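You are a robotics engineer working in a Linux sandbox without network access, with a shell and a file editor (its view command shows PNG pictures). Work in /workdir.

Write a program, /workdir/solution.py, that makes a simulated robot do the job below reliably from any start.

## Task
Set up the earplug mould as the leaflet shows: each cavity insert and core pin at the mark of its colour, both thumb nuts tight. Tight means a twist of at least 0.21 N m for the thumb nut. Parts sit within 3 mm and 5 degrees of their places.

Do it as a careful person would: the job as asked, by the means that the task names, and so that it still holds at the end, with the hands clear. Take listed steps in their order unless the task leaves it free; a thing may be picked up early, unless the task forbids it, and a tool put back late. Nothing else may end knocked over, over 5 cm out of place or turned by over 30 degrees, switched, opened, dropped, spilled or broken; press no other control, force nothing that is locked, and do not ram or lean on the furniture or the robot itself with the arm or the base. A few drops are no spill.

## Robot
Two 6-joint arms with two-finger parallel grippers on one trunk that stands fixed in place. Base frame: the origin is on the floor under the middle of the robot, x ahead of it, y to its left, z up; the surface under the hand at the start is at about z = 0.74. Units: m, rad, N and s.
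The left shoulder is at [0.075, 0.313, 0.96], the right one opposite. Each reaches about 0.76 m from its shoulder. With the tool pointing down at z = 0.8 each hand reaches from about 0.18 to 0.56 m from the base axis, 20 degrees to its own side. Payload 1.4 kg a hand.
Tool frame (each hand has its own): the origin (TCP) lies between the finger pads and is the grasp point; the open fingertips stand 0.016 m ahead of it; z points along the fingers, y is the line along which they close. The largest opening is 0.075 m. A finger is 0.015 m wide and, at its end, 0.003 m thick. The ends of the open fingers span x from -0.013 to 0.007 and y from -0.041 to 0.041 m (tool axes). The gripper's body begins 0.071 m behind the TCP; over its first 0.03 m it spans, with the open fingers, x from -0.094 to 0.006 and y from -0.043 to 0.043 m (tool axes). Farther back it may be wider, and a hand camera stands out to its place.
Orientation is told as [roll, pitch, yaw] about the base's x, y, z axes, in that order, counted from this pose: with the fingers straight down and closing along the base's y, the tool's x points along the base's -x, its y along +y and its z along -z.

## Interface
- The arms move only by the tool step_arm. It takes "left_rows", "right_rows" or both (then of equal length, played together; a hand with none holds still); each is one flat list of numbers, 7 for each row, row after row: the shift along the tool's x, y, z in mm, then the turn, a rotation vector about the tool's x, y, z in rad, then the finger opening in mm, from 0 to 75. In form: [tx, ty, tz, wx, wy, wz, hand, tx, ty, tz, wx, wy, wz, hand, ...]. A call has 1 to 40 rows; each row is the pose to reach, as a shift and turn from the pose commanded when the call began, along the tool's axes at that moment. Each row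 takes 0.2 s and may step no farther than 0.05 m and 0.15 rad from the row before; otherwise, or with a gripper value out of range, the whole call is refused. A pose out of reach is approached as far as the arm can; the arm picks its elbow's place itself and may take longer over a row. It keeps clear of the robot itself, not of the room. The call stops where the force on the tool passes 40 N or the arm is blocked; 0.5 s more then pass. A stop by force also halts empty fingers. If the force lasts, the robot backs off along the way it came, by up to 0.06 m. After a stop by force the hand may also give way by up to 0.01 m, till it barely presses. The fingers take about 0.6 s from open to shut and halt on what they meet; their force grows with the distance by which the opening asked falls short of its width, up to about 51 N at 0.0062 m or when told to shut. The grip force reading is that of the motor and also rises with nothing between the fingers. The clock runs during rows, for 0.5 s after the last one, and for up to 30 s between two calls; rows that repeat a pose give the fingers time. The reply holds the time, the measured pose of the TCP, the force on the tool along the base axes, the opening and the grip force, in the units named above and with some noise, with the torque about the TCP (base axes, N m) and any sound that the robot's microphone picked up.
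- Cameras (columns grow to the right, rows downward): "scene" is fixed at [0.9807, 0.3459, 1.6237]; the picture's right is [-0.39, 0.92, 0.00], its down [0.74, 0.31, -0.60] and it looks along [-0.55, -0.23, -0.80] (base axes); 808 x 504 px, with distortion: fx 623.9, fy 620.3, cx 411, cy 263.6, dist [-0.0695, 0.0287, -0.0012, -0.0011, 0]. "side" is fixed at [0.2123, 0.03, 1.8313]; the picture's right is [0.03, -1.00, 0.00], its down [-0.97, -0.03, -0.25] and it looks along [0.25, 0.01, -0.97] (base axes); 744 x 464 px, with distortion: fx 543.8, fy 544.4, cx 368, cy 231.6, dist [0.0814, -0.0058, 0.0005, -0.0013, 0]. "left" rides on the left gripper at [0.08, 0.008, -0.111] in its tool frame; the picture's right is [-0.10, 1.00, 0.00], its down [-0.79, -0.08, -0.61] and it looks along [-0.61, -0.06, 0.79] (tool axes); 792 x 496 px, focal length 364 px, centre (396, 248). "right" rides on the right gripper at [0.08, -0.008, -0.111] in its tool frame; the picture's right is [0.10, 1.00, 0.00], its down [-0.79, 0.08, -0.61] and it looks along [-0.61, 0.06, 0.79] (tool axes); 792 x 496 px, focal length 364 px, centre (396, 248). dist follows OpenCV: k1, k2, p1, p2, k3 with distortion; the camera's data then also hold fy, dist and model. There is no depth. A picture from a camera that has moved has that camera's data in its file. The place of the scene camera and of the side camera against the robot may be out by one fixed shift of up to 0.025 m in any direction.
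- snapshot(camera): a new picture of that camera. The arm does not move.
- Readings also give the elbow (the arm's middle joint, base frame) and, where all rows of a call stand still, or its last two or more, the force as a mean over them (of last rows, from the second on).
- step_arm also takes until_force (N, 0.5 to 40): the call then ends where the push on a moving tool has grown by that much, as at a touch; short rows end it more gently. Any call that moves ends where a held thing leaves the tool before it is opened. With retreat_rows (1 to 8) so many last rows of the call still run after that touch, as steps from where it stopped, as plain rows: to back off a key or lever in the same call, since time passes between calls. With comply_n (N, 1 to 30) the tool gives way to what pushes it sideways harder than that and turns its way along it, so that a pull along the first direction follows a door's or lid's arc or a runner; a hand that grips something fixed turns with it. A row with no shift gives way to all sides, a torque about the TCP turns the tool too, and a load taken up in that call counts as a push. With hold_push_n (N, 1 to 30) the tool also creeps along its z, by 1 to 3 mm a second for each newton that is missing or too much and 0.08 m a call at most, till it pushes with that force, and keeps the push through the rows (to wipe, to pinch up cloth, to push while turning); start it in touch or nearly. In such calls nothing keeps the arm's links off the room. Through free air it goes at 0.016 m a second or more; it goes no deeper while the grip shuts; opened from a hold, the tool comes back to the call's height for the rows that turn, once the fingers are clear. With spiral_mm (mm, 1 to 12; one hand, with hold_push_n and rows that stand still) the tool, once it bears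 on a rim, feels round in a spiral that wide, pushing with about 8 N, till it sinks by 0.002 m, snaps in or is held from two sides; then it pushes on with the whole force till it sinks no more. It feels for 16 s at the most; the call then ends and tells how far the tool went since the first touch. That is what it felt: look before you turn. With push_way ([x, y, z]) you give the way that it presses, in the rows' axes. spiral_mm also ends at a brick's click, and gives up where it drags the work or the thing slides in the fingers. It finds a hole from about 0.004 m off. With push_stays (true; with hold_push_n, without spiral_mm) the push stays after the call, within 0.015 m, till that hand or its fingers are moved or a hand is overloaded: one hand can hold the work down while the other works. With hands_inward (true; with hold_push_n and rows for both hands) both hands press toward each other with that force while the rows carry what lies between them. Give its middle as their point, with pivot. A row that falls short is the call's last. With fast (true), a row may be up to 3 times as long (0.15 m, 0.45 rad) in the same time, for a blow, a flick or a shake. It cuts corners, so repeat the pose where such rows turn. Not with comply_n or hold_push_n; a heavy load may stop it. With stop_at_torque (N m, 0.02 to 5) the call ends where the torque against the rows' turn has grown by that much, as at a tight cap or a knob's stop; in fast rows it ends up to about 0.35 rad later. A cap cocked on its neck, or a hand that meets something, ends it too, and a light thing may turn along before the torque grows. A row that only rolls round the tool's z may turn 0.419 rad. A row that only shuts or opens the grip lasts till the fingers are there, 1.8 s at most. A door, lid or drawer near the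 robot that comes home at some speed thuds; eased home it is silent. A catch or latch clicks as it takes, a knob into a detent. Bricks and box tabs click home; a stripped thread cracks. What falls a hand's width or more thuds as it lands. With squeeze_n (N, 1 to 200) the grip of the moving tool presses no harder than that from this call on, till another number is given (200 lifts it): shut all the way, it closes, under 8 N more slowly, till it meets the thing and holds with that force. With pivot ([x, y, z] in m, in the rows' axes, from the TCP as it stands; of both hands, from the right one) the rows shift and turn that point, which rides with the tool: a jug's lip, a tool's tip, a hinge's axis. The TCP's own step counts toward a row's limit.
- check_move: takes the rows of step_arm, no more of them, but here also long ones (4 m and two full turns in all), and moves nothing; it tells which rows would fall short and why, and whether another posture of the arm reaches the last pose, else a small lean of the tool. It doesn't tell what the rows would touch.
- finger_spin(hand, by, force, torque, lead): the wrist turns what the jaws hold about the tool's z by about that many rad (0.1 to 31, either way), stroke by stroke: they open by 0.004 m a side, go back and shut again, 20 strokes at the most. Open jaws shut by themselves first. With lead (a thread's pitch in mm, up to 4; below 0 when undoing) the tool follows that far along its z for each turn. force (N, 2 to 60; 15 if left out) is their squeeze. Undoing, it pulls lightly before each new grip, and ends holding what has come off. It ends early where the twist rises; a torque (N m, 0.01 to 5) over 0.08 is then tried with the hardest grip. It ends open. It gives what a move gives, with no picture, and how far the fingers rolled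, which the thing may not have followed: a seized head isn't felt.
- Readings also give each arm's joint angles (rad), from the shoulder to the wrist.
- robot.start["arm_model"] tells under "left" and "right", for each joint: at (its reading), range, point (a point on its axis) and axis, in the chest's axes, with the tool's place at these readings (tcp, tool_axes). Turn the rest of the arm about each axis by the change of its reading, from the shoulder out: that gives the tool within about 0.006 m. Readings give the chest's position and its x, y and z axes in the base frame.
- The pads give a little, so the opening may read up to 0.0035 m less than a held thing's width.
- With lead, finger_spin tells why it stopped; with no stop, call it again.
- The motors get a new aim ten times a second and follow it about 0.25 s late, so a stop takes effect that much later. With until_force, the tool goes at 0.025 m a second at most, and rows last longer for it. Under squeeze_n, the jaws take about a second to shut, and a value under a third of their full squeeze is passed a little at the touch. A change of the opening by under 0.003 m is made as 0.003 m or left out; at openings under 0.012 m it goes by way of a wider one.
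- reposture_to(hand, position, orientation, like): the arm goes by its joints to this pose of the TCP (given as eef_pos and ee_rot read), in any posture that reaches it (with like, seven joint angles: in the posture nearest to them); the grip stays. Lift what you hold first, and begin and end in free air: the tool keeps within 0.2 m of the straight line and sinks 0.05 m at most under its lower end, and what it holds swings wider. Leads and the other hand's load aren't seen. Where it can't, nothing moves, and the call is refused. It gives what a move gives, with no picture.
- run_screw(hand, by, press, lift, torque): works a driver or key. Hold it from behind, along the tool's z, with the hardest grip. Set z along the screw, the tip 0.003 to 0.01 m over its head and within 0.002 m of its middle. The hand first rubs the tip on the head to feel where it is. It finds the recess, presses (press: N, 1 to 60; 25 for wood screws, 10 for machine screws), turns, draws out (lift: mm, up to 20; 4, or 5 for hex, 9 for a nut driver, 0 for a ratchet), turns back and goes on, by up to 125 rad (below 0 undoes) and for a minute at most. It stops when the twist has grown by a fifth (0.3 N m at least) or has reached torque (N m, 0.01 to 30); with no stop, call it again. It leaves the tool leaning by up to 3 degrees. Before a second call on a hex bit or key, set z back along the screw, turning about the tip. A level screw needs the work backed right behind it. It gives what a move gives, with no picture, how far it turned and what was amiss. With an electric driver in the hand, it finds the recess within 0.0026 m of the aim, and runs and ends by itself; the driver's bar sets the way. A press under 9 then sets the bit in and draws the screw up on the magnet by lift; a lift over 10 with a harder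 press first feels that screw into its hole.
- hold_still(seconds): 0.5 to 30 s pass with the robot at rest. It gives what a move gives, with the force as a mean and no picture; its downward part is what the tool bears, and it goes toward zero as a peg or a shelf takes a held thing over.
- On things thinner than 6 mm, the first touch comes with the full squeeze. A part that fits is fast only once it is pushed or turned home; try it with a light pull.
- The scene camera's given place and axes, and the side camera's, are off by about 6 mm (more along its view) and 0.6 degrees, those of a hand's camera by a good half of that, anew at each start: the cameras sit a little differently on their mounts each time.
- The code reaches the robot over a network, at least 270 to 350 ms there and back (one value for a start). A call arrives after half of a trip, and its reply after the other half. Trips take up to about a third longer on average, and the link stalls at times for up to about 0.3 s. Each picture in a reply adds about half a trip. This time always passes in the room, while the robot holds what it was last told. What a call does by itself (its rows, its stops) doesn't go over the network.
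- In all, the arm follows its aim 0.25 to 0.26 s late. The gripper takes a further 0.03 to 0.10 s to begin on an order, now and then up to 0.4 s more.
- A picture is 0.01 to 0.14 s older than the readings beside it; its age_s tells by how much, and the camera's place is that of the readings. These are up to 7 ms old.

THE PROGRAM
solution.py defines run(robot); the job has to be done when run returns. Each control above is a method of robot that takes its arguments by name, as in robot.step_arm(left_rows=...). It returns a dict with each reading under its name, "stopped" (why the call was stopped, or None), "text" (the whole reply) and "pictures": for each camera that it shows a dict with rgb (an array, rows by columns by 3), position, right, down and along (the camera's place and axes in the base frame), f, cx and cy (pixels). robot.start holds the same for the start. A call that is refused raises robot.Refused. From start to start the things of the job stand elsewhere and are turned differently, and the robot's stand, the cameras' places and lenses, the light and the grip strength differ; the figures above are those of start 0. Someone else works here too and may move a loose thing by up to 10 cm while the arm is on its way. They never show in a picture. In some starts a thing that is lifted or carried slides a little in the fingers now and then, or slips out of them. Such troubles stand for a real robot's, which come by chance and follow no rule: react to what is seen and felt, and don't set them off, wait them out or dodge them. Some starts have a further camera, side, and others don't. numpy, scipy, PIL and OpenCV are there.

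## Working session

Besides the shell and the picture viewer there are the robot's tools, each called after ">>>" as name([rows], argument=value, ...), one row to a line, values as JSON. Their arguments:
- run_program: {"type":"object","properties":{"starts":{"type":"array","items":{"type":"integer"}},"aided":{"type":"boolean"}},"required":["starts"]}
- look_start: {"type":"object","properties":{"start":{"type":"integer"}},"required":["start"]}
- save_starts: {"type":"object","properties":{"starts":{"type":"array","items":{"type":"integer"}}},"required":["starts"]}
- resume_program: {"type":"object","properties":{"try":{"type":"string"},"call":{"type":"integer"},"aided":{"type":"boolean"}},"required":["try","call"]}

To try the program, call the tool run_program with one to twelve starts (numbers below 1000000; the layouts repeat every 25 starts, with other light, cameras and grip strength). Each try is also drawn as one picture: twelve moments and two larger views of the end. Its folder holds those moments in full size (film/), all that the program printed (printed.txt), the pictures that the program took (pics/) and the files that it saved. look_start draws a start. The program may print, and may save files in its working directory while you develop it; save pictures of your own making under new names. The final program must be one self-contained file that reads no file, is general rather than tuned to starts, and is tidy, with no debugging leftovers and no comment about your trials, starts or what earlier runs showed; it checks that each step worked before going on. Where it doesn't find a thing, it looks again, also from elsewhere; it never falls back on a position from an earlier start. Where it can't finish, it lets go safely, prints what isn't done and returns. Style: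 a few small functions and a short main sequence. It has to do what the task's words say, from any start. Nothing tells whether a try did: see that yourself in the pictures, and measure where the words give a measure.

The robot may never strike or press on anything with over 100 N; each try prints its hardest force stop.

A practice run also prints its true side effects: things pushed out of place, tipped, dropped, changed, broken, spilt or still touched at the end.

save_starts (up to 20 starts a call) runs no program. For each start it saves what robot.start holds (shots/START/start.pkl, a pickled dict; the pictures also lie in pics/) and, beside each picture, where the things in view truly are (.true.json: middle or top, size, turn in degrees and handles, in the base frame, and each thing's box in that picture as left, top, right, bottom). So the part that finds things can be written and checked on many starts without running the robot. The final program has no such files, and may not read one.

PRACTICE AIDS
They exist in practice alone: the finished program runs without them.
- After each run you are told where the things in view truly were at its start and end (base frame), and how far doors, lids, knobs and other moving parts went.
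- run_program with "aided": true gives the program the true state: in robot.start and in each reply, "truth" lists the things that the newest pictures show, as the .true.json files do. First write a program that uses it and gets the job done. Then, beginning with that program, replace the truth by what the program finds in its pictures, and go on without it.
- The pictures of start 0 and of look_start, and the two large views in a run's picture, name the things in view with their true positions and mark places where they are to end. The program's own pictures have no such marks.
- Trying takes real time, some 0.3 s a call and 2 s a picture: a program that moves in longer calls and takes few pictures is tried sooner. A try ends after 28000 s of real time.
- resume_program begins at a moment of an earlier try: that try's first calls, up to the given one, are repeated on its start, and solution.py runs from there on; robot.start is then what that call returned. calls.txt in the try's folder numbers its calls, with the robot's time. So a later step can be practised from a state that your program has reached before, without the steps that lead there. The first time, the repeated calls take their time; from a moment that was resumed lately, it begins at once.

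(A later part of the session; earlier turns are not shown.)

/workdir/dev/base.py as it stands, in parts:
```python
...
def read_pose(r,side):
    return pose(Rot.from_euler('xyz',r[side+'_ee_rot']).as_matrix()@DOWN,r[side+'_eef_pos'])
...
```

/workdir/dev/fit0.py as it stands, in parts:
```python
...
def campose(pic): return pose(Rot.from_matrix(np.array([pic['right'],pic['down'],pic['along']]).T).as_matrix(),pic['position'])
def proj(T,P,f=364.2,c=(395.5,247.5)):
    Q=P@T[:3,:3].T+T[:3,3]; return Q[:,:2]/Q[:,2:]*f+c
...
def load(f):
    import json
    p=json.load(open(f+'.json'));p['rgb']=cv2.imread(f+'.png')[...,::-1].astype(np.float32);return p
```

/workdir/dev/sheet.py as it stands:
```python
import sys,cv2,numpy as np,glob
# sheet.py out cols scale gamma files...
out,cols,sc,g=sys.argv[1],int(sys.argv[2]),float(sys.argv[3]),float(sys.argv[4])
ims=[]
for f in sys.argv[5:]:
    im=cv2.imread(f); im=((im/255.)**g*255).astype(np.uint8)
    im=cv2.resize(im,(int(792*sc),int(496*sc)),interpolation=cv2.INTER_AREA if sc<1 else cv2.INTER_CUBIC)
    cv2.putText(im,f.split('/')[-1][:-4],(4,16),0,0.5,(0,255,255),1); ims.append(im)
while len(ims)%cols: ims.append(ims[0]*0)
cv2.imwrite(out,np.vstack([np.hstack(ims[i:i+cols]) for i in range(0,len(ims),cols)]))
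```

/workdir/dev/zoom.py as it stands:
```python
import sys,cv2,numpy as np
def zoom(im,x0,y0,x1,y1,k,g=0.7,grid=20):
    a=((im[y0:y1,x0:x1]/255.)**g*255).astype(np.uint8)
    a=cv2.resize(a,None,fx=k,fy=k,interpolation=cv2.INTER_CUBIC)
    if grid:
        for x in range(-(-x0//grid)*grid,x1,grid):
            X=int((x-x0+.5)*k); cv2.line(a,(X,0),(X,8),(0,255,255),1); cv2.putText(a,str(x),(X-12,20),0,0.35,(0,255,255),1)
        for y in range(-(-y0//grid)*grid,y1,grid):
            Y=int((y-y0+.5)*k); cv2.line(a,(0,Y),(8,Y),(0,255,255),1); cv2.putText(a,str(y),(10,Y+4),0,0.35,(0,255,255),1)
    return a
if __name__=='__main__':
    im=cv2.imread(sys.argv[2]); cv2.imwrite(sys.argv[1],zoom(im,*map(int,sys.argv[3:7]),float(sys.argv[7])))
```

>>> run_program(starts=[3,7,20], aided=true)

```text
start 3: the program ran to its end; ended at 236 s after 136 calls; force stops 0; side effects: none; picture: runs/007_start3/film.png
truly, at the start (base frame, m): mould bolster middle [0.462, -0.029, 0.773], turned -126.0 degrees; cavity insert middle [0.46, 0.216, 0.758], turned -95.0 degrees; core pin middle [0.578, 0.19, 0.764], turned -95.0 degrees; cavity insert middle [0.467, 0.312, 0.758], turned -95.0 degrees; core pin middle [0.533, 0.194, 0.764], turned -95.0 degrees; cavity insert middle [0.456, 0.168, 0.758], turned -95.0 degrees; core pin middle [0.584, 0.27, 0.764], turned -95.0 degrees; cavity insert middle [0.464, 0.264, 0.758], turned -95.0 degrees; core pin middle [0.54, 0.274, 0.764], turned -95.0 degrees; mould lid plate middle [0.57, -0.265, 0.761], turned -90.0 degrees; filling nozzle middle [0.47, -0.265, 0.76], turned -90.0 degrees; thumb nut middle [0.47, -0.205, 0.752], turned -90.0 degrees; thumb nut middle [0.317, -0.31, 0.748], turned -39.0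 degrees; plate tray middle [0.52, -0.265, 0.748], turned -90.0 degrees; insert tray middle [0.516, 0.235, 0.754], turned -95.0 degrees
truly, at the end (base frame, m): mould bolster middle [0.462, -0.029, 0.773], turned -126.0 degrees; cavity insert middle [0.46, 0.216, 0.758], turned -95.0 degrees; core pin middle [0.578, 0.19, 0.764], turned -95.0 degrees; cavity insert middle [0.467, 0.312, 0.758], turned -95.0 degrees; core pin middle [0.533, 0.194, 0.764], turned -95.0 degrees; cavity insert middle [0.456, 0.168, 0.758], turned -95.0 degrees; core pin middle [0.584, 0.27, 0.764], turned -95.0 degrees; cavity insert middle [0.464, 0.264, 0.758], turned -95.0 degrees; core pin middle [0.54, 0.274, 0.764], turned -95.0 degrees; mould lid plate middle [0.57, -0.265, 0.761], turned -90.0 degrees; filling nozzle middle [0.47, -0.265, 0.76], turned -90.0 degrees; thumb nut middle [0.47, -0.205, 0.752], turned -90.0 degrees; thumb nut middle [0.317, -0.31, 0.748], turned -39.0 degrees; plate tray middle [0.52, -0.265, 0.748], turned -90.0 degrees; insert tray middle [0.516, 0.235, 0.754], turned -95.0 degrees

start 7: the program ran to its end; ended at 232 s after 136 calls; force stops 0; side effects: none; picture: runs/007_start7/film.png
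truly, at the start (base frame, m): mould bolster middle [0.462, -0.018, 0.773], turned -76.0 degrees; cavity insert middle [0.467, 0.197, 0.758], turned -88.0 degrees; core pin middle [0.587, 0.186, 0.764], turned -88.0 degrees; cavity insert middle [0.463, 0.293, 0.758], turned -88.0 degrees; core pin middle [0.542, 0.184, 0.764], turned -88.0 degrees; cavity insert middle [0.469, 0.149, 0.758], turned -88.0 degrees; core pin middle [0.584, 0.266, 0.764], turned -88.0 degrees; cavity insert middle [0.465, 0.245, 0.758], turned -88.0 degrees; core pin middle [0.539, 0.264, 0.764], turned -88.0 degrees; mould lid plate middle [0.554, -0.256, 0.761], turned -90.0 degrees; filling nozzle middle [0.454, -0.255, 0.76], turned -90.0 degrees; thumb nut middle [0.454, -0.195, 0.752], turned -90.0 degrees; thumb nut middle [0.456, -0.415, 0.748], turned -38.0 degrees; plate tray middle [0.504, -0.255, 0.748], turned -90.0 degrees; insert tray middle [0.521, 0.223, 0.754], turned -88.0 degrees
truly, at the end (base frame, m): mould bolster middle [0.462, -0.018, 0.773], turned -76.0 degrees; cavity insert middle [0.467, 0.197, 0.758], turned -88.0 degrees; core pin middle [0.587, 0.186, 0.764], turned -88.0 degrees; cavity insert middle [0.463, 0.293, 0.758], turned -88.0 degrees; core pin middle [0.542, 0.184, 0.764], turned -88.0 degrees; cavity insert middle [0.469, 0.149, 0.758], turned -88.0 degrees; core pin middle [0.584, 0.266, 0.764], turned -88.0 degrees; cavity insert middle [0.465, 0.245, 0.758], turned -88.0 degrees; core pin middle [0.539, 0.264, 0.764], turned -88.0 degrees; mould lid plate middle [0.554, -0.256, 0.761], turned -90.0 degrees; filling nozzle middle [0.454, -0.255, 0.76], turned -90.0 degrees; thumb nut middle [0.454, -0.195, 0.752], turned -90.0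 degrees; thumb nut middle [0.456, -0.415, 0.748], turned -38.0 degrees; plate tray middle [0.504, -0.255, 0.748], turned -90.0 degrees; insert tray middle [0.521, 0.223, 0.754], turned -88.0 degrees

start 20: the program ran to its end; ended at 215 s after 136 calls; force stops 0; side effects: none; picture: runs/007_start20/film.png
truly, at the start (base frame, m): mould bolster middle [0.473, -0.006, 0.773], turned -175.0 degrees; cavity insert middle [0.464, 0.201, 0.758], turned -88.0 degrees; core pin middle [0.584, 0.189, 0.764], turned -88.0 degrees; cavity insert middle [0.461, 0.297, 0.758], turned -88.0 degrees; core pin middle [0.539, 0.187, 0.764], turned -88.0 degrees; cavity insert middle [0.465, 0.153, 0.758], turned -88.0 degrees; core pin middle [0.582, 0.269, 0.764], turned -88.0 degrees; cavity insert middle [0.462, 0.249, 0.758], turned -88.0 degrees; core pin middle [0.537, 0.267, 0.764], turned -88.0 degrees; mould lid plate middle [0.541, -0.244, 0.761], turned -91.0 degrees; filling nozzle middle [0.441, -0.242, 0.76], turned -91.0 degrees; thumb nut middle [0.442, -0.182, 0.752], turned -91.0 degrees; thumb nut middle [0.43, -0.324, 0.752], turned 9.0 degrees; plate tray middle [0.491, -0.243, 0.748], turned -91.0 degrees; insert tray middle [0.518, 0.227, 0.754], turned -88.0 degrees
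truly, at the end (base frame, m): mould bolster middle [0.473, -0.006, 0.773], turned -175.0 degrees; cavity insert middle [0.464, 0.201, 0.758], turned -88.0 degrees; core pin middle [0.584, 0.189, 0.764], turned -88.0 degrees; cavity insert middle [0.461, 0.297, 0.758], turned -88.0 degrees; core pin middle [0.539, 0.187, 0.764], turned -88.0 degrees; cavity insert middle [0.465, 0.153, 0.758], turned -88.0 degrees; core pin middle [0.582, 0.269, 0.764], turned -88.0 degrees; cavity insert middle [0.462, 0.249, 0.758], turned -88.0 degrees; core pin middle [0.537, 0.267, 0.764], turned -88.0 degrees; mould lid plate middle [0.541, -0.244, 0.761], turned -91.0 degrees; filling nozzle middle [0.441, -0.242, 0.76], turned -91.0 degrees; thumb nut middle [0.442, -0.182, 0.752], turned -91.0 degrees; thumb nut middle [0.43, -0.324, 0.752], turned 9.0 degrees; plate tray middle [0.491, -0.243, 0.748], turned -91.0 degrees; insert tray middle [0.518, 0.227, 0.754], turned -88.0 degrees
```

```bash
cd /workdir; cat > dev/col.py <<'E'
import pickle,json,numpy as np,cv2
def balance(rgb):
    f=rgb.astype(np.float32); v=f.mean(2)
    m=(v>np.percentile(v,50))&(f.max(2)<250)
    w=np.median(f[m]/v[m][:,None],axis=0); return f/w,w,np.median(v[m])
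rows={}
for s in range(25):
    st=pickle.load(open(f'shots/{s}/start.pkl','rb'))
    for cam in('left','right','side'):
        f,w,lv=balance(st['pictures'][cam]['rgb'])
        hsv=cv2.cvtColor(f/255,cv2.COLOR_RGB2HSV)
        for t in json.load(open(f'shots/{s}/pics/000_{cam}.true.json'))['things']:
            if t['name'] in('cavity insert','core pin','thumb nut','filling nozzle'):
                x0,y0,x1,y1=t['box'];h=hsv[max(y0,0):y1,max(x0,0):x1].reshape(-1,3)
                h=h[(h[:,1]>.35)&(h[:,2]>.1)]
                if len(h)>25:
                    H=(h[:,0]+30)%360-30;k=t['name']
                    if k in('cavity insert','core pin'): k+=str(np.argmin(np.abs(np.median(H)-np.array([0,130,215,280]))))
                    rows.setdefault(k,[]).append([*np.percentile(H,[10,50,90]),np.median(h[:,1]),np.median(h[:,2])*255/lv])
        if cam!='side' and s%3==0: print(s,cam,w.round(2),round(lv))
for k,v in sorted(rows.items()):
    v=np.array(v);print(k,len(v),'hue10',np.percentile(v[:,0],[5,50]).round(),'hue50',np.percentile(v[:,1],[0,5,50,95,100]).round(),'hue90',np.percentile(v[:,2],[50,95]).round(),'sat',np.percentile(v[:,3],[5,50,95]).round(2),'val',np.percentile(v[:,4],[5,50,95]).round(2))
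E
python3 dev/col.py; python3 dev/sheet.py view/a.png 3 0.66 1 $(for s in 3 7 20; do ls runs/007_start$s/pics/*left.png | sed -n '2p;3p;8p'; ls runs/007_start$s/pics/*right.png | sed -n '2p;3p;8p'; done)
```

```text
Traceback (most recent call last):
  File "/workdir/dev/col.py", line 14, in <module>
    x0,y0,x1,y1=t['box'];h=hsv[max(y0,0):y1,max(x0,0):x1].reshape(-1,3)
                ~^^^^^^^
KeyError: 'box'
```

View /workdir/view/a.png

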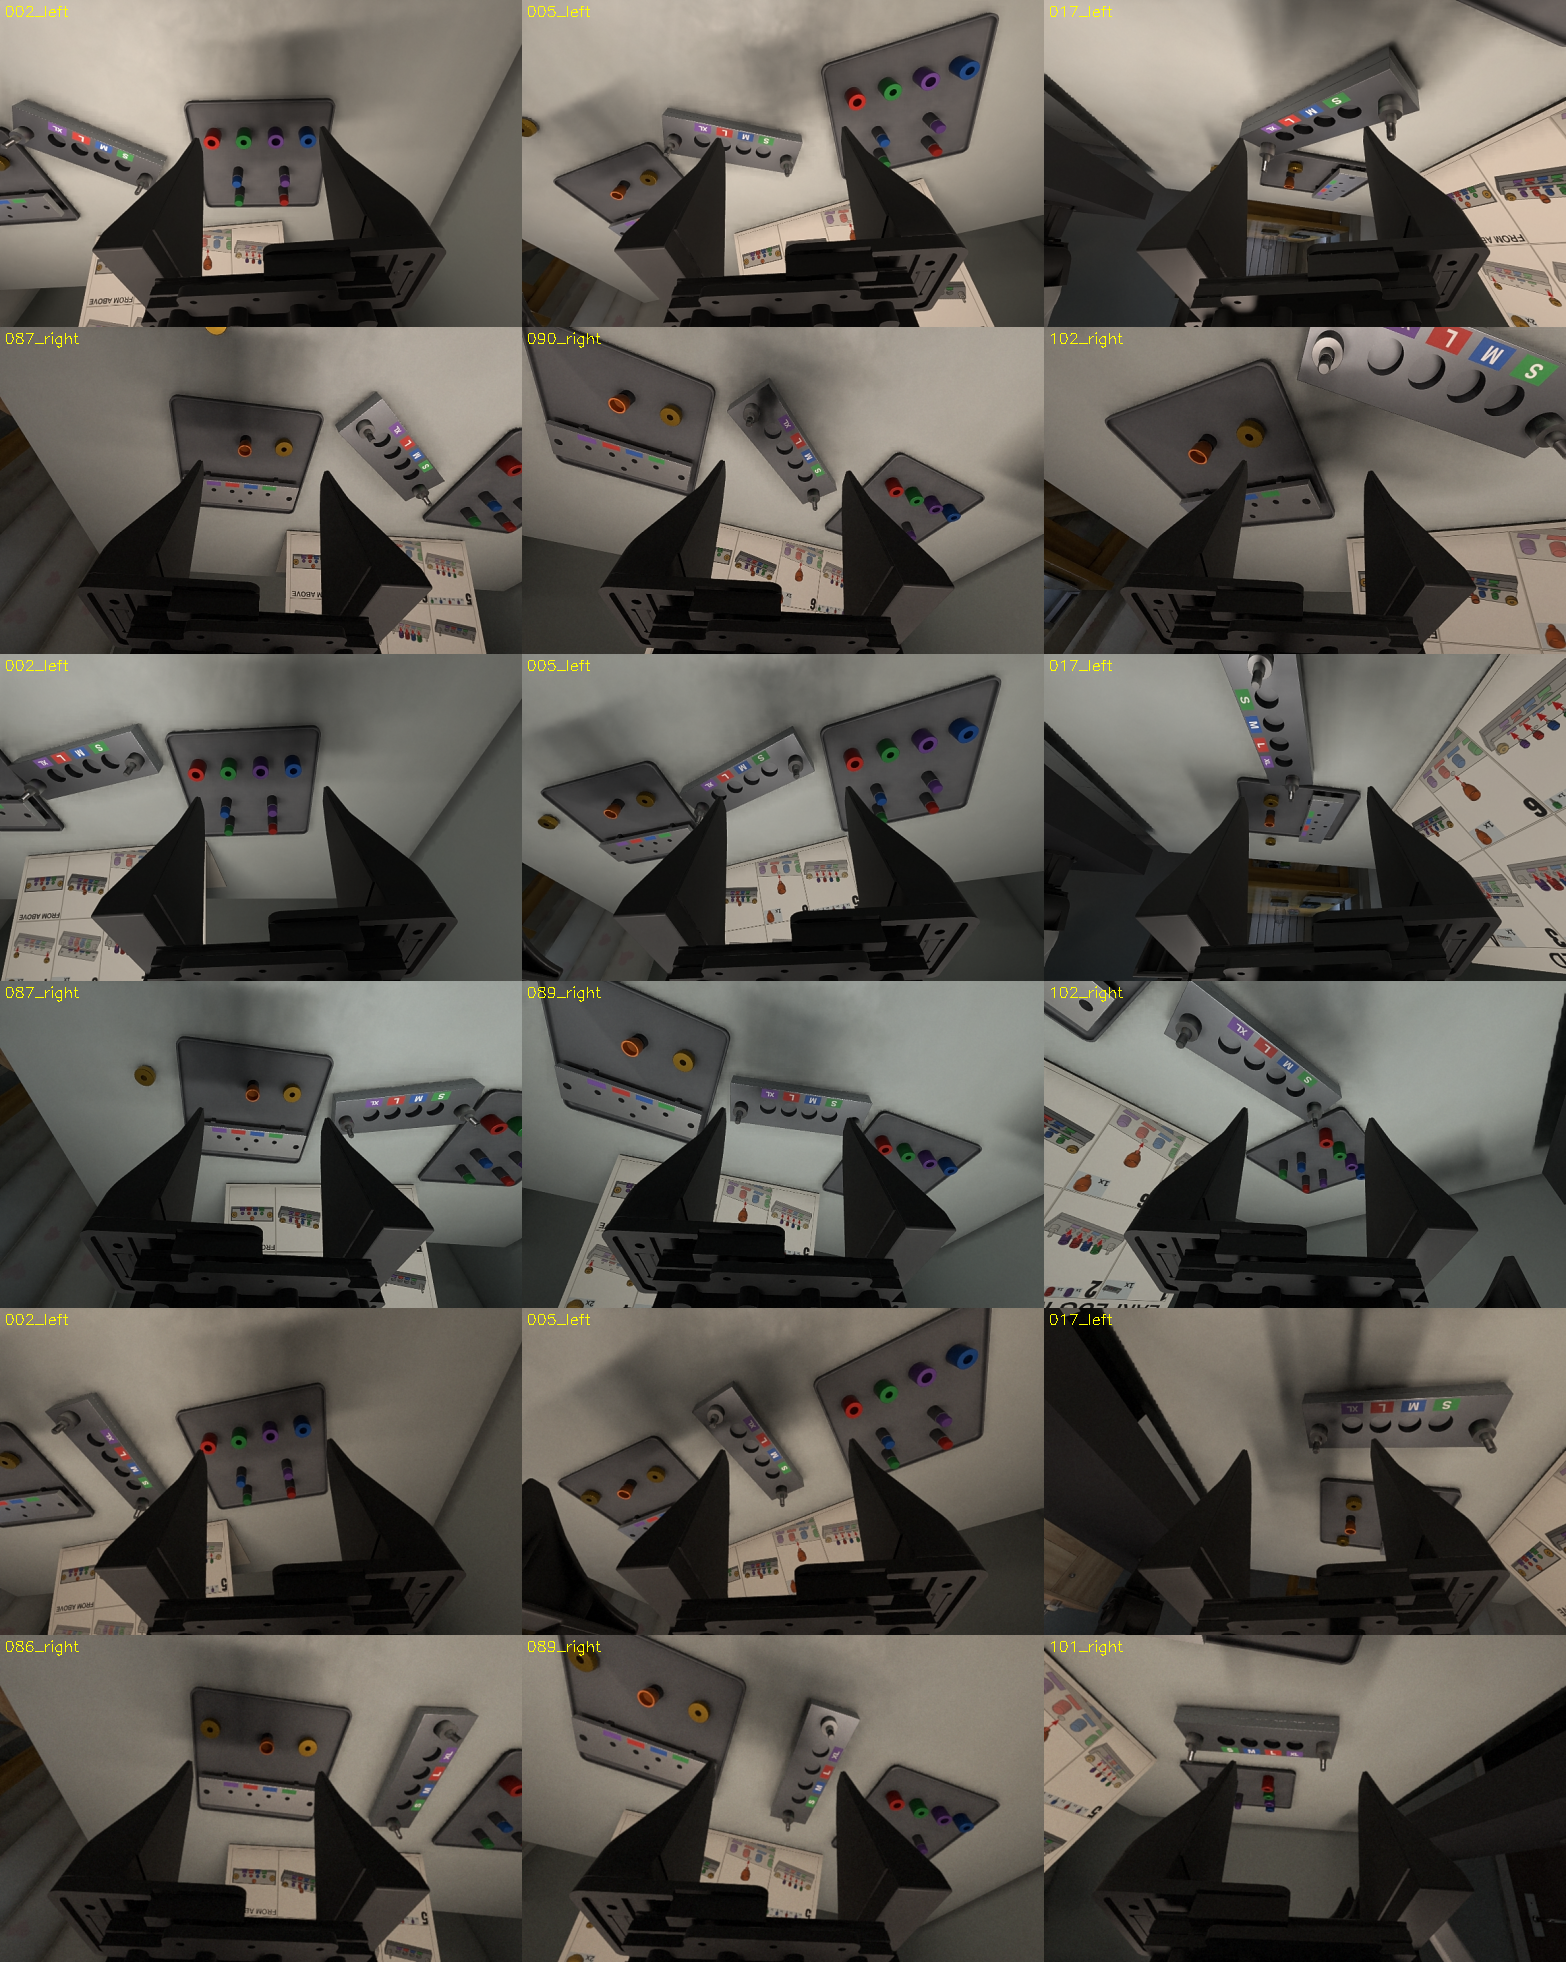

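```bash
cd /workdir; sed -i "s/if t\['name'\] in('cavity insert','core pin','thumb nut','filling nozzle'):/if 'box' in t and t['name'] in('cavity insert','core pin','thumb nut','filling nozzle'):/; /s%3==0/d" dev/col.py; python3 dev/col.py
python3 - <<'E'
import sys; sys.path.insert(0,'/workdir/dev')
from zoom import *
import glob
f=[sorted(glob.glob(f'/workdir/runs/007_start{s}/pics/*{c}.png')) for s in (3,7) for c in('left','right')]
ims=[]
for fl in f[:2]:
    st=np.stack([cv2.imread(x) for x in fl[1:]]); ims.append(zoom(np.percentile(st,70,axis=0).astype(np.uint8),220,170,580,300,4,0.55))
ims.append(zoom(cv2.imread(sorted(glob.glob('/workdir/runs/006_start0/pics/*left.png'))[1]),220,130,580,300,4,0.55))
cv2.imwrite('/workdir/view/a.png',np.vstack(ims))
E
```

```text
cavity insert0 66 hue10 [-1.  0.] hue50 [2. 2. 2. 3. 4.] hue90 [4. 6.] sat [0.65 0.81 0.84] val [0.39 0.45 1.26]
cavity insert1 61 hue10 [121. 126.] hue50 [ 86. 130. 131. 132. 133.] hue90 [134. 136.] sat [0.53 0.62 0.68] val [0.29 0.5  1.23]
cavity insert2 62 hue10 [217. 218.] hue50 [218. 219. 220. 222. 235.] hue90 [224. 227.] sat [0.68 0.76 0.87] val [0.32 0.44 1.06]
cavity insert3 56 hue10 [263. 266.] hue50 [254. 268. 269. 270. 270.] hue90 [272. 277.] sat [0.46 0.56 0.62] val [0.31 0.38 1.14]
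core pin0 55 hue10 [-1.  0.] hue50 [1. 2. 3. 4. 4.] hue90 [5. 6.] sat [0.67 0.78 0.84] val [0.46 0.59 1.  ]
core pin1 39 hue10 [120. 126.] hue50 [129. 129. 131. 133. 133.] hue90 [133. 135.] sat [0.52 0.57 0.66] val [0.39 0.7  1.05]
core pin2 52 hue10 [216. 218.] hue50 [218. 218. 219. 220. 221.] hue90 [223. 225.] sat [0.66 0.75 0.82] val [0.45 0.55 1.12]
core pin3 53 hue10 [265. 267.] hue50 [268. 268. 269. 271. 272.] hue90 [272. 278.] sat [0.48 0.54 0.59] val [0.41 0.49 1.05]
filling nozzle 45 hue10 [12. 15.] hue50 [18. 18. 20. 20. 22.] hue90 [23. 23.] sat [0.62 0.77 0.83] val [0.41 0.67 0.96]
thumb nut 94 hue10 [35. 37.] hue50 [38. 39. 40. 44. 58.] hue90 [41. 46.] sat [0.61 0.74 0.82] val [0.45 0.69 1.79]
```

View /workdir/view/a.png

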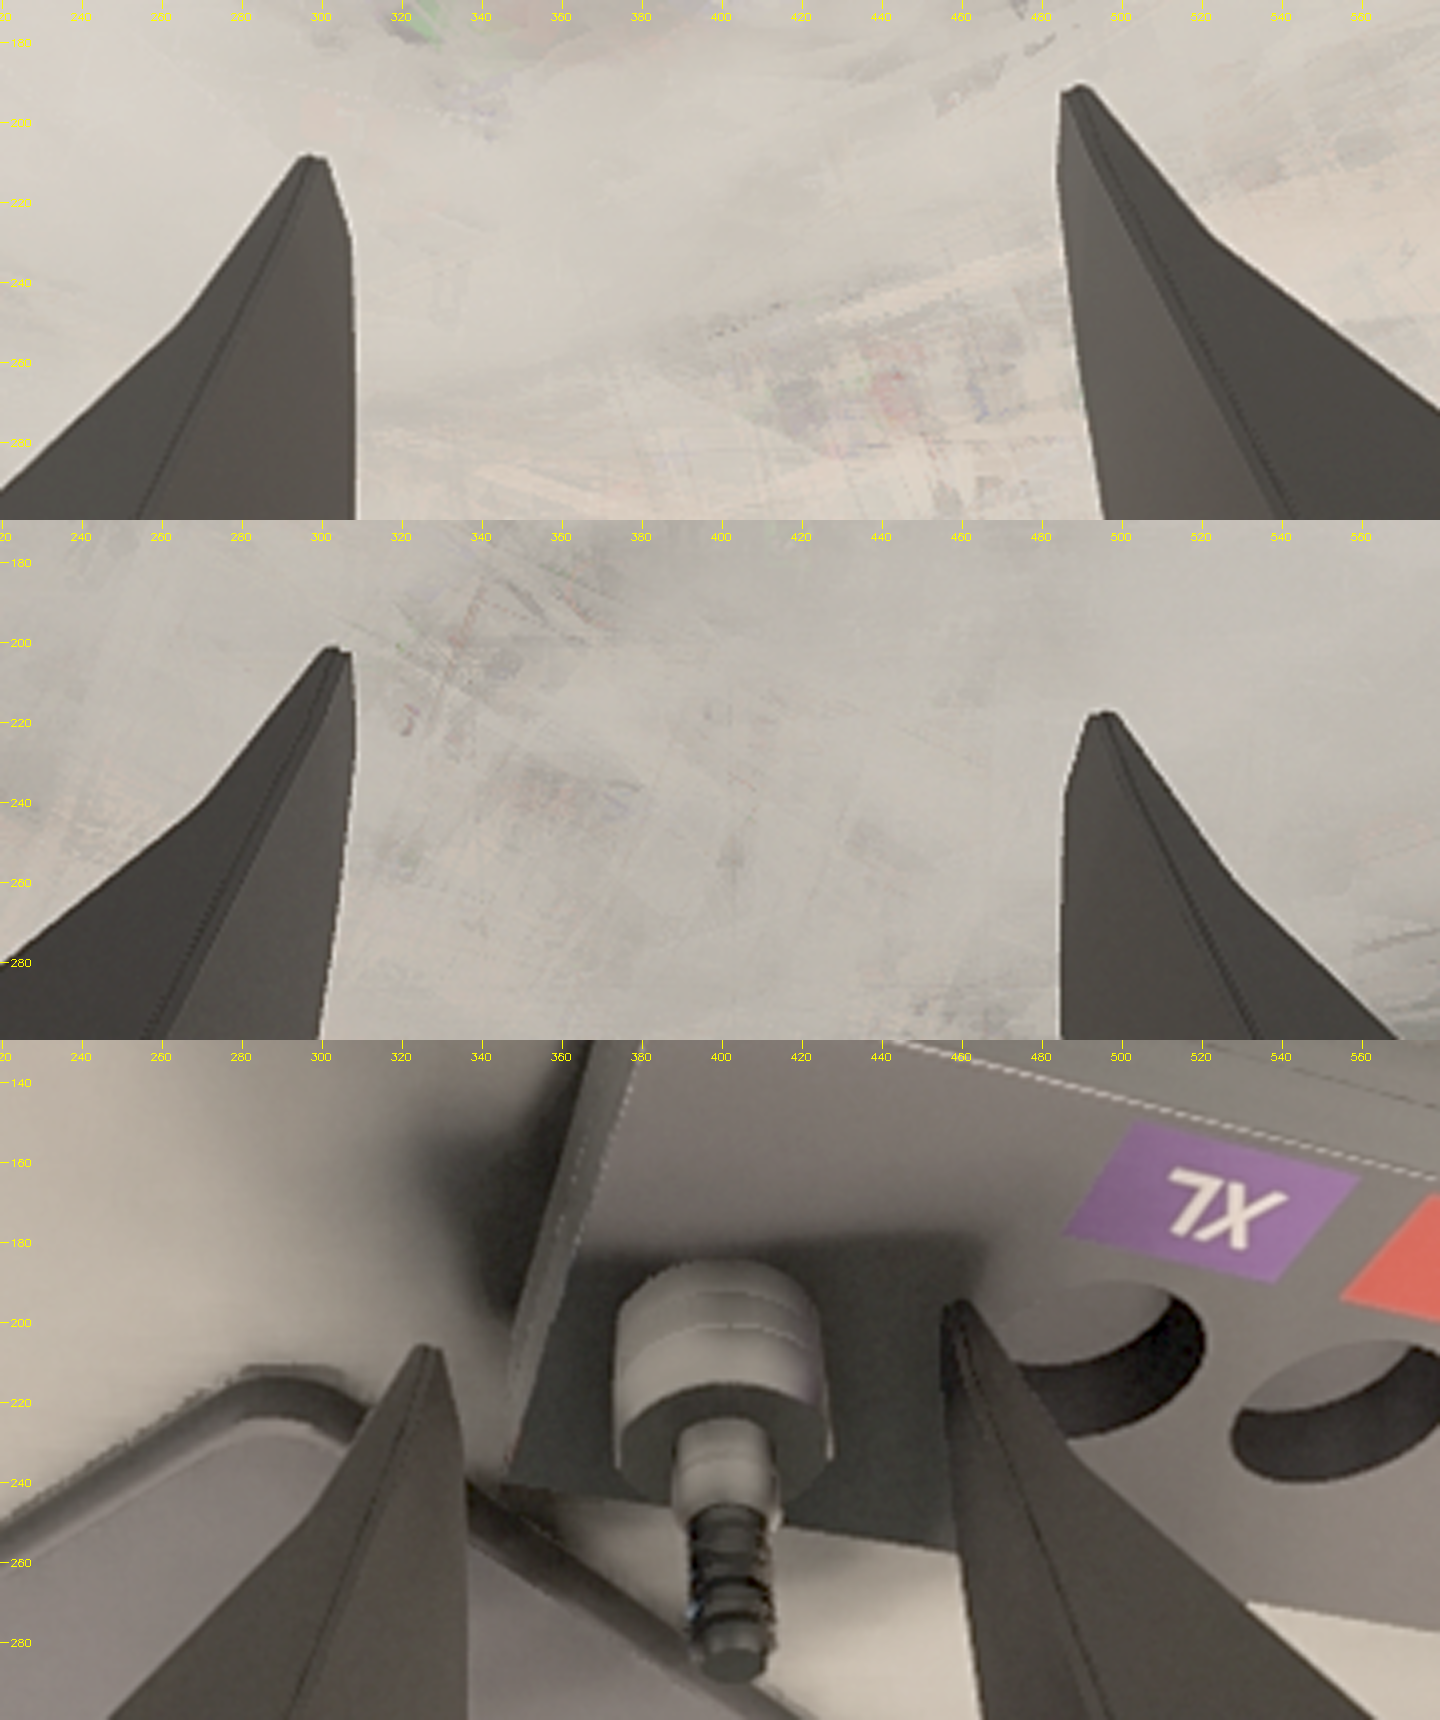

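```bash
mkdir -p /workdir/src; cd /workdir; cat > src/a_geometry.py <<'E'
import itertools

import cv2
import numpy as np
from scipy.spatial.transform import Rotation

MM = 0.001
DEG = np.pi / 180
X, Y, Z = np.eye(3)
DOWN = np.diag([-1.0, 1.0, -1.0])
inv = np.linalg.inv
norm = np.linalg.norm


# ---------------------------------------------------------------- geometry

def rot(vector):
    return cv2.Rodrigues(np.array(vector, float))[0]


def rotvec(R):
    return Rotation.from_matrix(R).as_rotvec()


def pose(R=np.eye(3), p=(0, 0, 0)):
    T = np.eye(4)
    T[:3, :3], T[:3, 3] = R, p
    return T


def apply(T, points):
    return np.asarray(points) @ T[:3, :3].T + T[:3, 3]


def nudged(T, step):
    """T shifted by step[:3] and turned about its own origin by step[3:]."""
    return pose(rot(step[3:]) @ T[:3, :3], T[:3, 3] + step[:3])


def shifted(T, shift):
    return pose(T[:3, :3], T[:3, 3] + shift)


def offset(T, origin):
    """The step that nudges origin to T."""
    return np.r_[T[:3, 3] - origin[:3, 3], rotvec(T[:3, :3] @ origin[:3, :3].T)]


def unit(vector):
    return vector / np.maximum(norm(vector, axis=-1, keepdims=True), 1e-12)


def heading(vector):
    return np.arctan2(vector[1], vector[0])


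def level(yaw):
    return np.array([np.cos(yaw), np.sin(yaw), 0.0])


def wrap(angle):
    return (angle + np.pi) % (2 * np.pi) - np.pi


def angle_between(a, b):
    return np.arctan2(norm(np.cross(a, b)), np.dot(a, b))


def swing(a, b):
    """The shortest turn that takes direction a to direction b."""
    return rot(unit(np.cross(a, b) + 1e-9 * Y) * angle_between(a, b))


def facing(yaw, lean=0.0, roll=0.0):
    """Tool axes: fingers down, leant forward by lean, the whole turned by yaw."""
    return rot(yaw * Z) @ rot(-lean * Y) @ rot(roll * X) @ DOWN
E
cat > dev/fing0.py <<'E'
import sys; sys.path.insert(0,'/workdir/dev')
from fit0 import *
st=pickle.load(open('/workdir/shots/3/start.pkl','rb'))
for side,oy,pts in (('left',0,{'tip in':[(326,159),(1061,93)],'tip front':[(311,156),(1075,87)],'tip out':[(298,160),(1090,89)],'back knee':[(351,238),(1057,172)],'out knee':[(186,314),(1213,236)],'front low':[(135,520),(1293,520)],'back low':[(356,520),(1103,520)],'out low':[(0,490),(1440,410)]}),
                 ('right',520,{'tip in':[(350,654),(1089,716)],'tip front':[(336,647),(1102,711)],'tip out':[(324,650),(1116,715)],'back knee':[(356,732),(1066,794)],'out knee':[(199,806),(1234,878)],'front low':[(145,1040),(1260,1040)],'back low':[(320,1040),(1061,1040)],'out low':[(0,960),(1398,1040)]})):
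    M=np.linalg.inv(read_pose(st,side))@campose(st['pictures'][side]);M[:3,3]*=1000;T=np.linalg.inv(M)
    print(side,M[:3,3],rotvec(M[:3,:3]))
    for k,(a,b) in pts.items():
        u=np.array([[220+p[0]/4-.5,170+(p[1]-oy)/4-.5] for p in(a,b)])
        if 'low' not in k:
            r=least_squares(lambda x:(proj(T,np.array([[x[0],x[3]-x[1],x[2]],[x[0],x[3]+x[1],x[2]]]))-u).ravel()+0,[0,37,0,0])
            print('  sym',k,r.x.round(1),np.abs(r.fun).max().round(1),end='')
        ray=np.c_[(u-[395.5,247.5])/364.2,[1,1]]@M[:3,:3].T
        print('  plane',k,[(M[:3,3]+r*(y-M[1,3])/r[1]).round(1)[[0,2]] for r,y in zip(ray,(-37.5,37.5))])
E
python3 dev/fing0.py
```

```text
left [  78.952     8.383  -109.8271] [-0.4963 -0.5457  1.6024]
  sym tip in [-4013.9  2048.4  6910.9  -475.3] 0.4  plane tip in [array([ 4.7, 17.3]), array([ 2.9, 20.9])]
  sym tip front [-110.6   99.1  217.6  -14.3] 0.4  plane tip front [array([ 7.4, 13.5]), array([ 6.9, 15. ])]
  sym tip out [ 64.4   7.9 -84.8   6.7] 0.4  plane tip out [array([9.2, 9.8]), array([10.,  9.])]
  sym back knee [-91.8  75.6 149.7  -9.2] 1.0  plane back knee [array([-5.4, 17.7]), array([-6.4, 20.6])]
  sym out knee [ 24.   33.1 -34.4   2.1] 0.5  plane out knee [array([ 15.1, -21.9]), array([ 19.2, -28. ])]
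  plane front low [array([ 10.7, -39.3]), array([ 12.4, -48.2])]
  plane back low [array([-25. ,  -4.8]), array([-28.5,  -8.6])]
  plane out low [array([ 24.1, -49.9]), array([ 31.8, -60. ])]
right [  80.9895   -8.9947 -110.5545] [-0.5329 -0.4821  1.4149]
  sym tip in [ 19.6  29.7 -11.3  -1.2] 0.0  plane tip in [array([ 1. , 18.9]), array([ 4.9, 12.6])]
  sym tip front [ 28.3  26.6 -24.6  -2.3] 0.1  plane tip front [array([ 5.3, 12.9]), array([7.4, 9.6])]
  sym tip out [ 51.5  15.3 -62.7  -5.2] 0.2  plane tip out [array([7.9, 8. ]), array([9.4, 5.9])]
  sym back knee [-195.2  118.7  286.9   22.6] 0.6  plane back knee [array([-9.2, 19.6]), array([-4.6, 12.2])]
  sym out knee [ 41.5  23.  -59.8  -4. ] 1.1  plane out knee [array([ 18.4, -30.5]), array([ 15.7, -26.1])]
  plane front low [array([ 11.3, -45.8]), array([ 10.6, -38. ])]
  plane back low [array([-30.6,  -5.3]), array([-21.6,  -6.7])]
  plane out low [array([ 31. , -59.7]), array([ 23.6, -50.5])]
```

```bash
cd /workdir; cat > src/b_shapes.py <<'E'


# ---------------------------------------------------------------- shapes of the things

TABLE = 0.74
COLOURS = ("green", "blue", "red", "purple")
HUES = {"red": (-16, 10), "orange": (10, 29), "brass": (29, 66), "green": (100, 160),
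        "blue": (200, 242), "purple": (250, 300)}
ROW = dict(zip(COLOURS, np.array([-48, -16, 16, 48]) * MM))


def line(a, b, count):
    """Edge points as rows of place and direction; the inside lies to their left."""
    a, b = np.array(a, float), np.array(b, float)
    t = np.linspace(0, 1, count + 2)[1:-1, None]
    return np.c_[(a + t * (b - a)) * MM, np.tile(unit(b - a), (count, 1))]


def rectangle(x, y, width, depth, counts):
    corners = [(x + i * width / 2, y + j * depth / 2, 0) for i, j in ((-1, -1), (1, -1), (1, 1), (-1, 1))]
    return np.vstack([line(corners[i], corners[(i + 1) % 4], counts[i % 2]) for i in range(4)])


def circle(x, y, radius, count, z=0.0):
    a = np.arange(count) * 2 * np.pi / count
    return np.c_[np.c_[x + radius * np.cos(a), y + radius * np.sin(a), z + 0 * a] * MM, -np.sin(a), np.cos(a), 0 * a]


def turned(profile, x=0.0, y=0.0, count=48):
    """Points on a round body, from its (height, radius) profile."""
    return np.vstack([circle(x, y, radius, count, z)[:, :3] for z, radius in profile])


def box(low, high):
    return np.array(list(itertools.product(*zip(low, high)))) * MM


class Plate:
    """A flat part with four colour marks; its origin is the middle of its top face."""

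    def __init__(self, name, size, mark_y, mark_depth, holes, posts=()):
        self.name, self.posts = name, posts
        self.body = box((-size[0] / 2, -size[1] / 2, -size[2]), (size[0] / 2, size[1] / 2, 0))
        self.marks = {c: np.array([ROW[c], mark_y * MM, 0]) for c in COLOURS}
        groups = [(c, rectangle(ROW[c] / MM, mark_y, 24, mark_depth, (8, 5))) for c in COLOURS]
        groups += [("hole", circle(x, y, r, 24 if r > 8 else 14)) for x, y, r in holes]
        groups += [("rim", rectangle(0, 0, size[0], size[1], (24, 8)))]
        self.edges = np.vstack([points for _, points in groups])
        self.kinds = np.array([kind for kind, points in groups for _ in points])


STUDS = [np.array([x, 4, 0]) * MM for x in (-88, 88)]
BOLSTER = Plate("bolster", (210, 68, 24), -26, 16, [(ROW[c] / MM, -2, 12.2) for c in COLOURS],
                [turned(p, x, 4, 16) for x in (-88, 88) for p in ([(0, 11), (16, 11)], [(16, 5), (42, 4)])])
LID = Plate("lid", (200, 56, 10), -22.5, 11,
            [(ROW[c] / MM, -6, 4.2) for c in COLOURS] + [(0, 17, 4.2), (-88, 0, 5.3), (88, 0, 5.3)])

# A finger in tool axes, with y counted outward from its pad: its outline and its bulk.
FINGER_OUTLINE = [((-26, 0, -5), (-6, 0, 16), 14), ((-6, 0, 16), (3.5, 0, 16), 8), ((4, 3, 16), (7, 8, -10), 16)]
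FINGER_BULK = [np.array([(-6, 0, 16), (4, 0, 16), (4, 3, 16), (7, 8, -10), (8, 0, -10), (-26, 0, -5)]) * MM,
               np.array([(7, 8, -10), (8, 0, -10), (-26, 0, -5), (-60, 0, -60), (13, 0, -60), (13, 32, -60)]) * MM]
E
cat > src/c_vision.py <<'E'


# ---------------------------------------------------------------- pictures

class Picture:
    """A white-balanced picture of a hand camera, with the camera's pose."""

    def __init__(self, data, camera):
        rgb = data["rgb"].astype(np.float32)
        grey = rgb.mean(axis=2)
        bright = (grey > np.median(grey)) & (rgb.max(axis=2) < 250)
        self.rgb = rgb / np.median(rgb[bright], axis=0)
        self.hsv = cv2.cvtColor(cv2.GaussianBlur(self.rgb, (0, 0), 0.7), cv2.COLOR_RGB2HSV)
        self.f, self.centre = data["f"], np.array([data["cx"], data["cy"]]) - 0.5
        self.camera, self.masks = camera, {}
        self.hidden = np.zeros(grey.shape, np.uint8)

    def mask(self, colour):
        if colour not in self.masks:
            hue, saturation, value = cv2.split(self.hsv)
            low, high = HUES[colour]
            least = 0.42 if colour in ("brass", "orange") else 0.25
            inside = ((hue - low) % 360 < high - low) & (saturation > least) & (saturation * value > 0.035)
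            self.masks[colour] = inside.astype(np.float32)
        return self.masks[colour]

    def blobs(self, colour, least=12):
        """The pixels of each patch of a colour."""
        mask = cv2.morphologyEx(self.mask(colour).astype(np.uint8), cv2.MORPH_OPEN, np.ones((2, 2)))
        count, labels, stats, _ = cv2.connectedComponentsWithStats(mask)
        return [np.argwhere(labels[y:y + h, x:x + w] == i)[:, ::-1] + [x - 0.5, y - 0.5]
                for i, (x, y, w, h, area) in enumerate(stats) if i and area >= least]

    def project(self, points):
        q = (points - self.camera[:3, 3]) @ self.camera[:3, :3]
        return self.f * q[..., :2] / np.maximum(q[..., 2:], 0.01) + self.centre

    def ray(self, pixel):
        return unit(self.camera[:3, :3] @ np.r_[(pixel - self.centre) / self.f, 1])

    def on_level(self, pixel, z):
        ray = self.ray(pixel)
        return self.camera[:3, 3] + ray * (z - self.camera[2, 3]) / min(ray[2], -0.05)

    def covered(self, solids):
        """What the hand and these convex solids hide."""
        hidden = self.hidden.copy()
        for solid in solids:
            hull = cv2.convexHull(np.round(self.project(solid)).astype(np.int32))
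            cv2.fillConvexPoly(hidden, hull, 1)
            cv2.polylines(hidden, [hull], True, 1, 4)
        return hidden

    def shows(self, pixels, hidden):
        size = np.array(hidden.shape[::-1])
        inside = np.all((pixels > 3) & (pixels < size - 4), axis=-1)
        cells = np.clip(np.round(pixels).astype(int), 0, size - 1)
        return inside & (hidden[cells[..., 1], cells[..., 0]] == 0)

    def find_edges(self, pixels, outward, kinds, reach):
        """How far outward each expected edge truly lies, and whether it was found."""
        steps = np.arange(-reach - 2, reach + 2.1, 0.5)
        grid = pixels[:, None] + steps[:, None] * outward[:, None]
        along = (outward[:, ::-1] * [1, -1])[:, None]

        def scan(image):
            return sum(cv2.remap(image, (grid + k * along).astype(np.float32), None, cv2.INTER_LINEAR,
                                 borderMode=cv2.BORDER_REPLICATE) for k in (-0.8, 0, 0.8)) / 3

        colour = scan(self.rgb)
        change = colour[:, 5:-3] - colour[:, 3:-5]
        strength = norm(change, axis=2)
        score = strength / np.sqrt(norm(colour[:, 4:-4], axis=2) + 0.1)
        for kind in set(kinds):
            rows = kinds == kind
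            if kind in HUES:
                inside = scan(self.mask(kind))[rows]
                score[rows] *= np.clip(inside[:, :-8] - inside[:, 8:], 0, 1) ** 2
            elif kind == "hole":
                score[rows] *= change[rows].sum(axis=2) > 0
        score[:, 1:-1] *= (strength[:, 1:-1] >= strength[:, :-2]) & (strength[:, 1:-1] >= strength[:, 2:])
        score *= 1 - 0.5 * (steps[4:-4] / reach) ** 2
        best = score[:, 1:-1].argmax(axis=1) + 1
        rows = np.arange(len(best))
        a, b, c = (strength[rows, best + k] for k in (-1, 0, 1))
        peak = np.clip((a - c) / np.minimum(a - 2 * b + c, -1e-9), -1, 1)
        return steps[4:-4][best] + 0.25 * peak, score[rows, best] > 0.025


class Fit:
    """A thing's pose, moved from a guess until its edges lie on those of a picture.

    edges(T) gives the edge points and their kinds at pose T; trust is the information
    matrix of the guess, and sharpness that of the picture alone.
    """

    def __init__(self, picture, guess, trust, edges, hidden, reaches=(8, 5, 3, 2, 2)):
        self.T = guess
        for reach in reaches:
            points, directions, self.kinds = edges(self.T)
            pixels = picture.project(points)
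            outward = unit(picture.project(points + 1e-4 * directions) - pixels)[:, ::-1] * [-1, 1]
            self.visible = picture.shows(pixels, hidden)
            shift, found = picture.find_edges(pixels, outward, self.kinds, reach)
            used = (found & self.visible) * np.where(self.kinds == "rim", 0.3, 1.0)
            self.seen = pixels + shift[:, None] * outward
            own = apply(inv(self.T), points)
            for width in (reach / 2, reach / 4, reach / 5):
                points = apply(self.T, own)
                pixels = picture.project(points)
                miss = np.sum((self.seen - pixels) * outward, axis=1)
                slope = np.stack([np.sum((picture.project(points + 1e-5 * e) - pixels) * outward, axis=1)
                                  for e in np.eye(3)], axis=1) / 1e-5
                J = np.c_[slope, np.cross(points - self.T[:3, 3], slope)]
                weighted = J.T * used / (1 + (miss / width) ** 2) / 0.7 ** 2
                self.sharpness = weighted @ J
                pull = weighted @ miss - trust @ offset(self.T, guess)
                self.T = nudged(self.T, np.linalg.solve(self.sharpness + trust, pull))
        self.agrees = found & self.visible & (np.abs(miss) < 0.9)

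    def share(self, kinds=None):
        """The share of the visible edge points that the picture bears out."""
        rows = self.kinds != "rim" if kinds is None else np.isin(self.kinds, kinds)
        return self.agrees[rows].sum() / max(self.visible[rows].sum(), 8)


def trusted(shift, turn):
    """The information matrix of a pose known to these spreads (m and rad; one or three each)."""
    return np.diag(np.r_[np.ones(3) * shift, np.ones(3) * turn] ** -2.0)


def fit_plate(picture, plate, guess, trust, solids=(), reaches=(8, 5, 3, 2, 2)):
    def edges(T):
        return apply(T, plate.edges[:, :3]), plate.edges[:, 3:] @ T[:3, :3].T, plate.kinds

    hidden = picture.covered([apply(guess, solid) for solid in [*plate.posts, *solids]])
    return Fit(picture, guess, trust, edges, hidden, reaches)


def plate_guesses(picture, plate, z):
    """Level poses at which a plate's marks would lie on patches of their colours."""
    spots = {c: [picture.on_level(b.mean(axis=0), z) for b in picture.blobs(c)] for c in COLOURS}
    guesses = []
    for first, second in itertools.combinations(COLOURS, 2):
        for a, b in itertools.product(spots[first], spots[second]):
            scale = norm(b - a) / (ROW[second] - ROW[first])
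            if 0.75 < scale < 1.3:
                expected = {c: a + unit(b - a) * scale * (ROW[c] - ROW[first]) for c in COLOURS}
                votes = sum(any(norm(s - expected[c]) < 6 * MM for s in spots[c]) for c in COLOURS)
                R = rot(heading(b - a) * Z)
                eye = picture.camera[:3, 3]
                guesses.append((votes, pose(R, eye + (a - eye) / scale - R @ plate.marks[first])))
    distinct = []
    for _, T in sorted(guesses, key=lambda g: -g[0]):
        if all(norm(T[:3, 3] - other[:3, 3]) > 25 * MM for other in distinct):
            distinct.append(T)
    return distinct[:5]


def find_plate(picture, plate, z, expected=None, solids=()):
    """The best fit of a plate in the picture, or None."""
    trust = trusted(0.02, 4 * DEG)
    best = None
    for guess in ([] if expected is None else [expected]) + plate_guesses(picture, plate, z):
        fit = fit_plate(picture, plate, guess, trust, solids)
        fit = fit_plate(picture, plate, fit.T, trust, solids, (3, 2, 2))
        sound = (fit.share(COLOURS) > 0.6 and fit.share(["hole"]) > 0.35 and fit.agrees.sum() > 70
                 and abs(fit.T[2, 3] - z) < 0.05 and angle_between(fit.T[:3, 2], Z) < 14 * DEG)
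        if sound and (best is None or fit.agrees.sum() > best.agrees.sum()):
            best = fit
        if best and best.share() > 0.75:
            break
    return best


def finger_solids(gap):
    return [(bulk + Y * gap / 2) * [1, side, 1] for bulk in FINGER_BULK for side in (-1, 1)]


def fit_fingers(picture, tool, gap):
    """Where the fingers truly are before the camera."""
    outline = np.vstack([line(*edge) for edge in FINGER_OUTLINE]) + np.r_[Y * gap / 2, 0, 0, 0]
    both = np.vstack([outline * [1, 1, 1, -1, -1, -1], outline * [1, -1, 1, 1, -1, 1]])

    def edges(T):
        return apply(T, both[:, :3]), both[:, 3:] @ T[:3, :3].T, np.full(len(both), "hole")

    return Fit(picture, tool, trusted(5 * MM, 1e-4), edges, np.zeros_like(picture.hidden), (24, 16, 10, 5, 3, 2))
E
cat > dev/lib.py <<'E'
import sys,glob,pickle,json,time
exec(''.join(open(f).read() for f in sorted(glob.glob('/workdir/src/[abc]_*.py'))))
np.set_printoptions(precision=3,suppress=True,linewidth=170)
def campose(pic): return pose(Rotation.from_matrix(np.array([pic['right'],pic['down'],pic['along']]).T).as_matrix(),pic['position'])
def read_pose(r,side): return pose(Rotation.from_euler('xyz',r[side+'_ee_rot']).as_matrix()@DOWN,r[side+'_eef_pos'])
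def render(pic,fits=(),box=None,k=1,pts=()):
    a=(np.clip(pic.rgb*.65,0,1)**.7*255).astype(np.uint8)[...,::-1]
    x0,y0,x1,y1=box or (0,0,792,496)
    a=cv2.resize(a[y0:y1,x0:x1],None,fx=k,fy=k,interpolation=cv2.INTER_CUBIC).copy()
    def dot(u,c): cv2.circle(a,tuple(np.clip(np.round((u-[x0,y0]+.5)*k-.5),-9e3,9e3).astype(int).tolist()),1 if k>1.5 else 0,c,-1)
    for f in fits:
        if f is None: continue
        for u,v,g in zip(f.seen,f.visible,f.agrees):
            if v: dot(u,(0,255,0) if g else (0,0,255))
    for P in pts:
        for u in pic.project(P): dot(u,(0,255,255))
    return a
def tile(ims,cols,out):
    ims=list(ims)
    while len(ims)%cols: ims.append(ims[0]*0)
    cv2.imwrite(out,np.vstack([np.hstack(ims[i:i+cols]) for i in range(0,len(ims),cols)]))
E
cat > dev/fing1.py <<'E'
from lib import *
ims=[];out=[];Ms={'left':[],'right':[]}
for s in range(25):
    st=pickle.load(open(f'/workdir/shots/{s}/start.pkl','rb'))
    for side in('left','right'):
        d=st['pictures'][side];M=inv(read_pose(st,side))@campose(d);Ms[side].append(np.r_[M[:3,3]*1000,np.degrees(rotvec(M[:3,:3]))])
        pic=Picture(d,M);f=fit_fingers(pic,np.eye(4),.075)
        out.append([*(f.T[:3,3]*1000),f.share(),*(M[:3,3]*1000-[80,8 if side=='left' else -8,-111])])
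        if s<4: ims.append(render(pic,[f],(240,170,560,320),2.4))
out=np.array(out);print(out[:12].round(1));g=out[out[:,3]>.7];print(len(g),g.mean(0),g.std(0),np.corrcoef(g.T)[:3,4:])
for k,v in Ms.items(): print(k,np.mean(v,0),np.std(v,0))
tile(ims,2,'/workdir/view/a.png')
E
cd dev; python3 fing1.py
```

```text
[[ 2.8 -2.1 -0.5  0.6  1.3 -1.7  1.2]
 [ 6.  -0.9 -9.6  0.6  0.   1.6  0.3]
 [-2.8  1.   1.4  0.7  1.1  1.2  1. ]
 [-1.7 -2.4  0.9  0.6 -0.3 -0.6  0.3]
 [-2.1 -0.2  4.   0.7  0.4  0.8  0.9]
 [ 0.8 -0.5 -1.8  0.6 -0.2 -0.5  0.2]
 [-1.1 -0.4  2.4  0.6 -1.   0.4  1.2]
 [-1.7  1.  -1.   0.6  1.  -1.   0.4]
 [-6.  -0.4  4.4  0.7 -0.3  0.8  0.9]
 [ 0.2  3.8 -2.7  0.6  0.5 -0.7  0. ]
 [-2.1  0.8 -3.5  0.6 -0.8  0.5  0.7]
 [ 0.4 -2.5 -2.   0.5  0.9 -0.8  0.2]]
0 [nan nan nan nan nan nan nan] [nan nan nan nan nan nan nan] [[nan nan nan]
 [nan nan nan]
 [nan nan nan]]
left [  80.349    8.035 -109.919  -28.461  -31.382   91.78 ] [1.085 0.954 0.234 0.058 0.076 0.048]
right [  80.363   -8.001 -110.742  -30.56   -27.742   81.116] [0.698 0.684 0.176 0.062 0.065 0.068]/workdir/dev/fing1.py:10: RuntimeWarning: Mean of empty slice.
  out=np.array(out);print(out[:12].round(1));g=out[out[:,3]>.7];print(len(g),g.mean(0),g.std(0),np.corrcoef(g.T)[:3,4:])
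numpy/_core/_methods.py:136: RuntimeWarning: invalid value encountered in divide
  ret = um.true_divide(
numpy/_core/_methods.py:222: RuntimeWarning: Degrees of freedom <= 0 for slice
  ret = _var(a, axis=axis, dtype=dtype, out=out, ddof=ddof,
numpy/_core/_methods.py:180: RuntimeWarning: invalid value encountered in divide
  arrmean = um.true_divide(arrmean, div, out=arrmean,
numpy/_core/_methods.py:211: RuntimeWarning: invalid value encountered in divide
  ret = um.true_divide(
numpy/lib/_function_base_impl.py:571: RuntimeWarning: Mean of empty slice.
  avg = a.mean(axis, **keepdims_kw)
numpy/lib/_function_base_impl.py:3057: RuntimeWarning: Degrees of freedom <= 0 for slice
  c = cov(x, y, rowvar, dtype=dtype)
numpy/lib/_function_base_impl.py:2914: RuntimeWarning: divide by zero encountered in divide
  c *= np.true_divide(1, fact)
numpy/lib/_function_base_impl.py:2914: RuntimeWarning: invalid value encountered in multiply
  c *= np.true_divide(1, fact)
```

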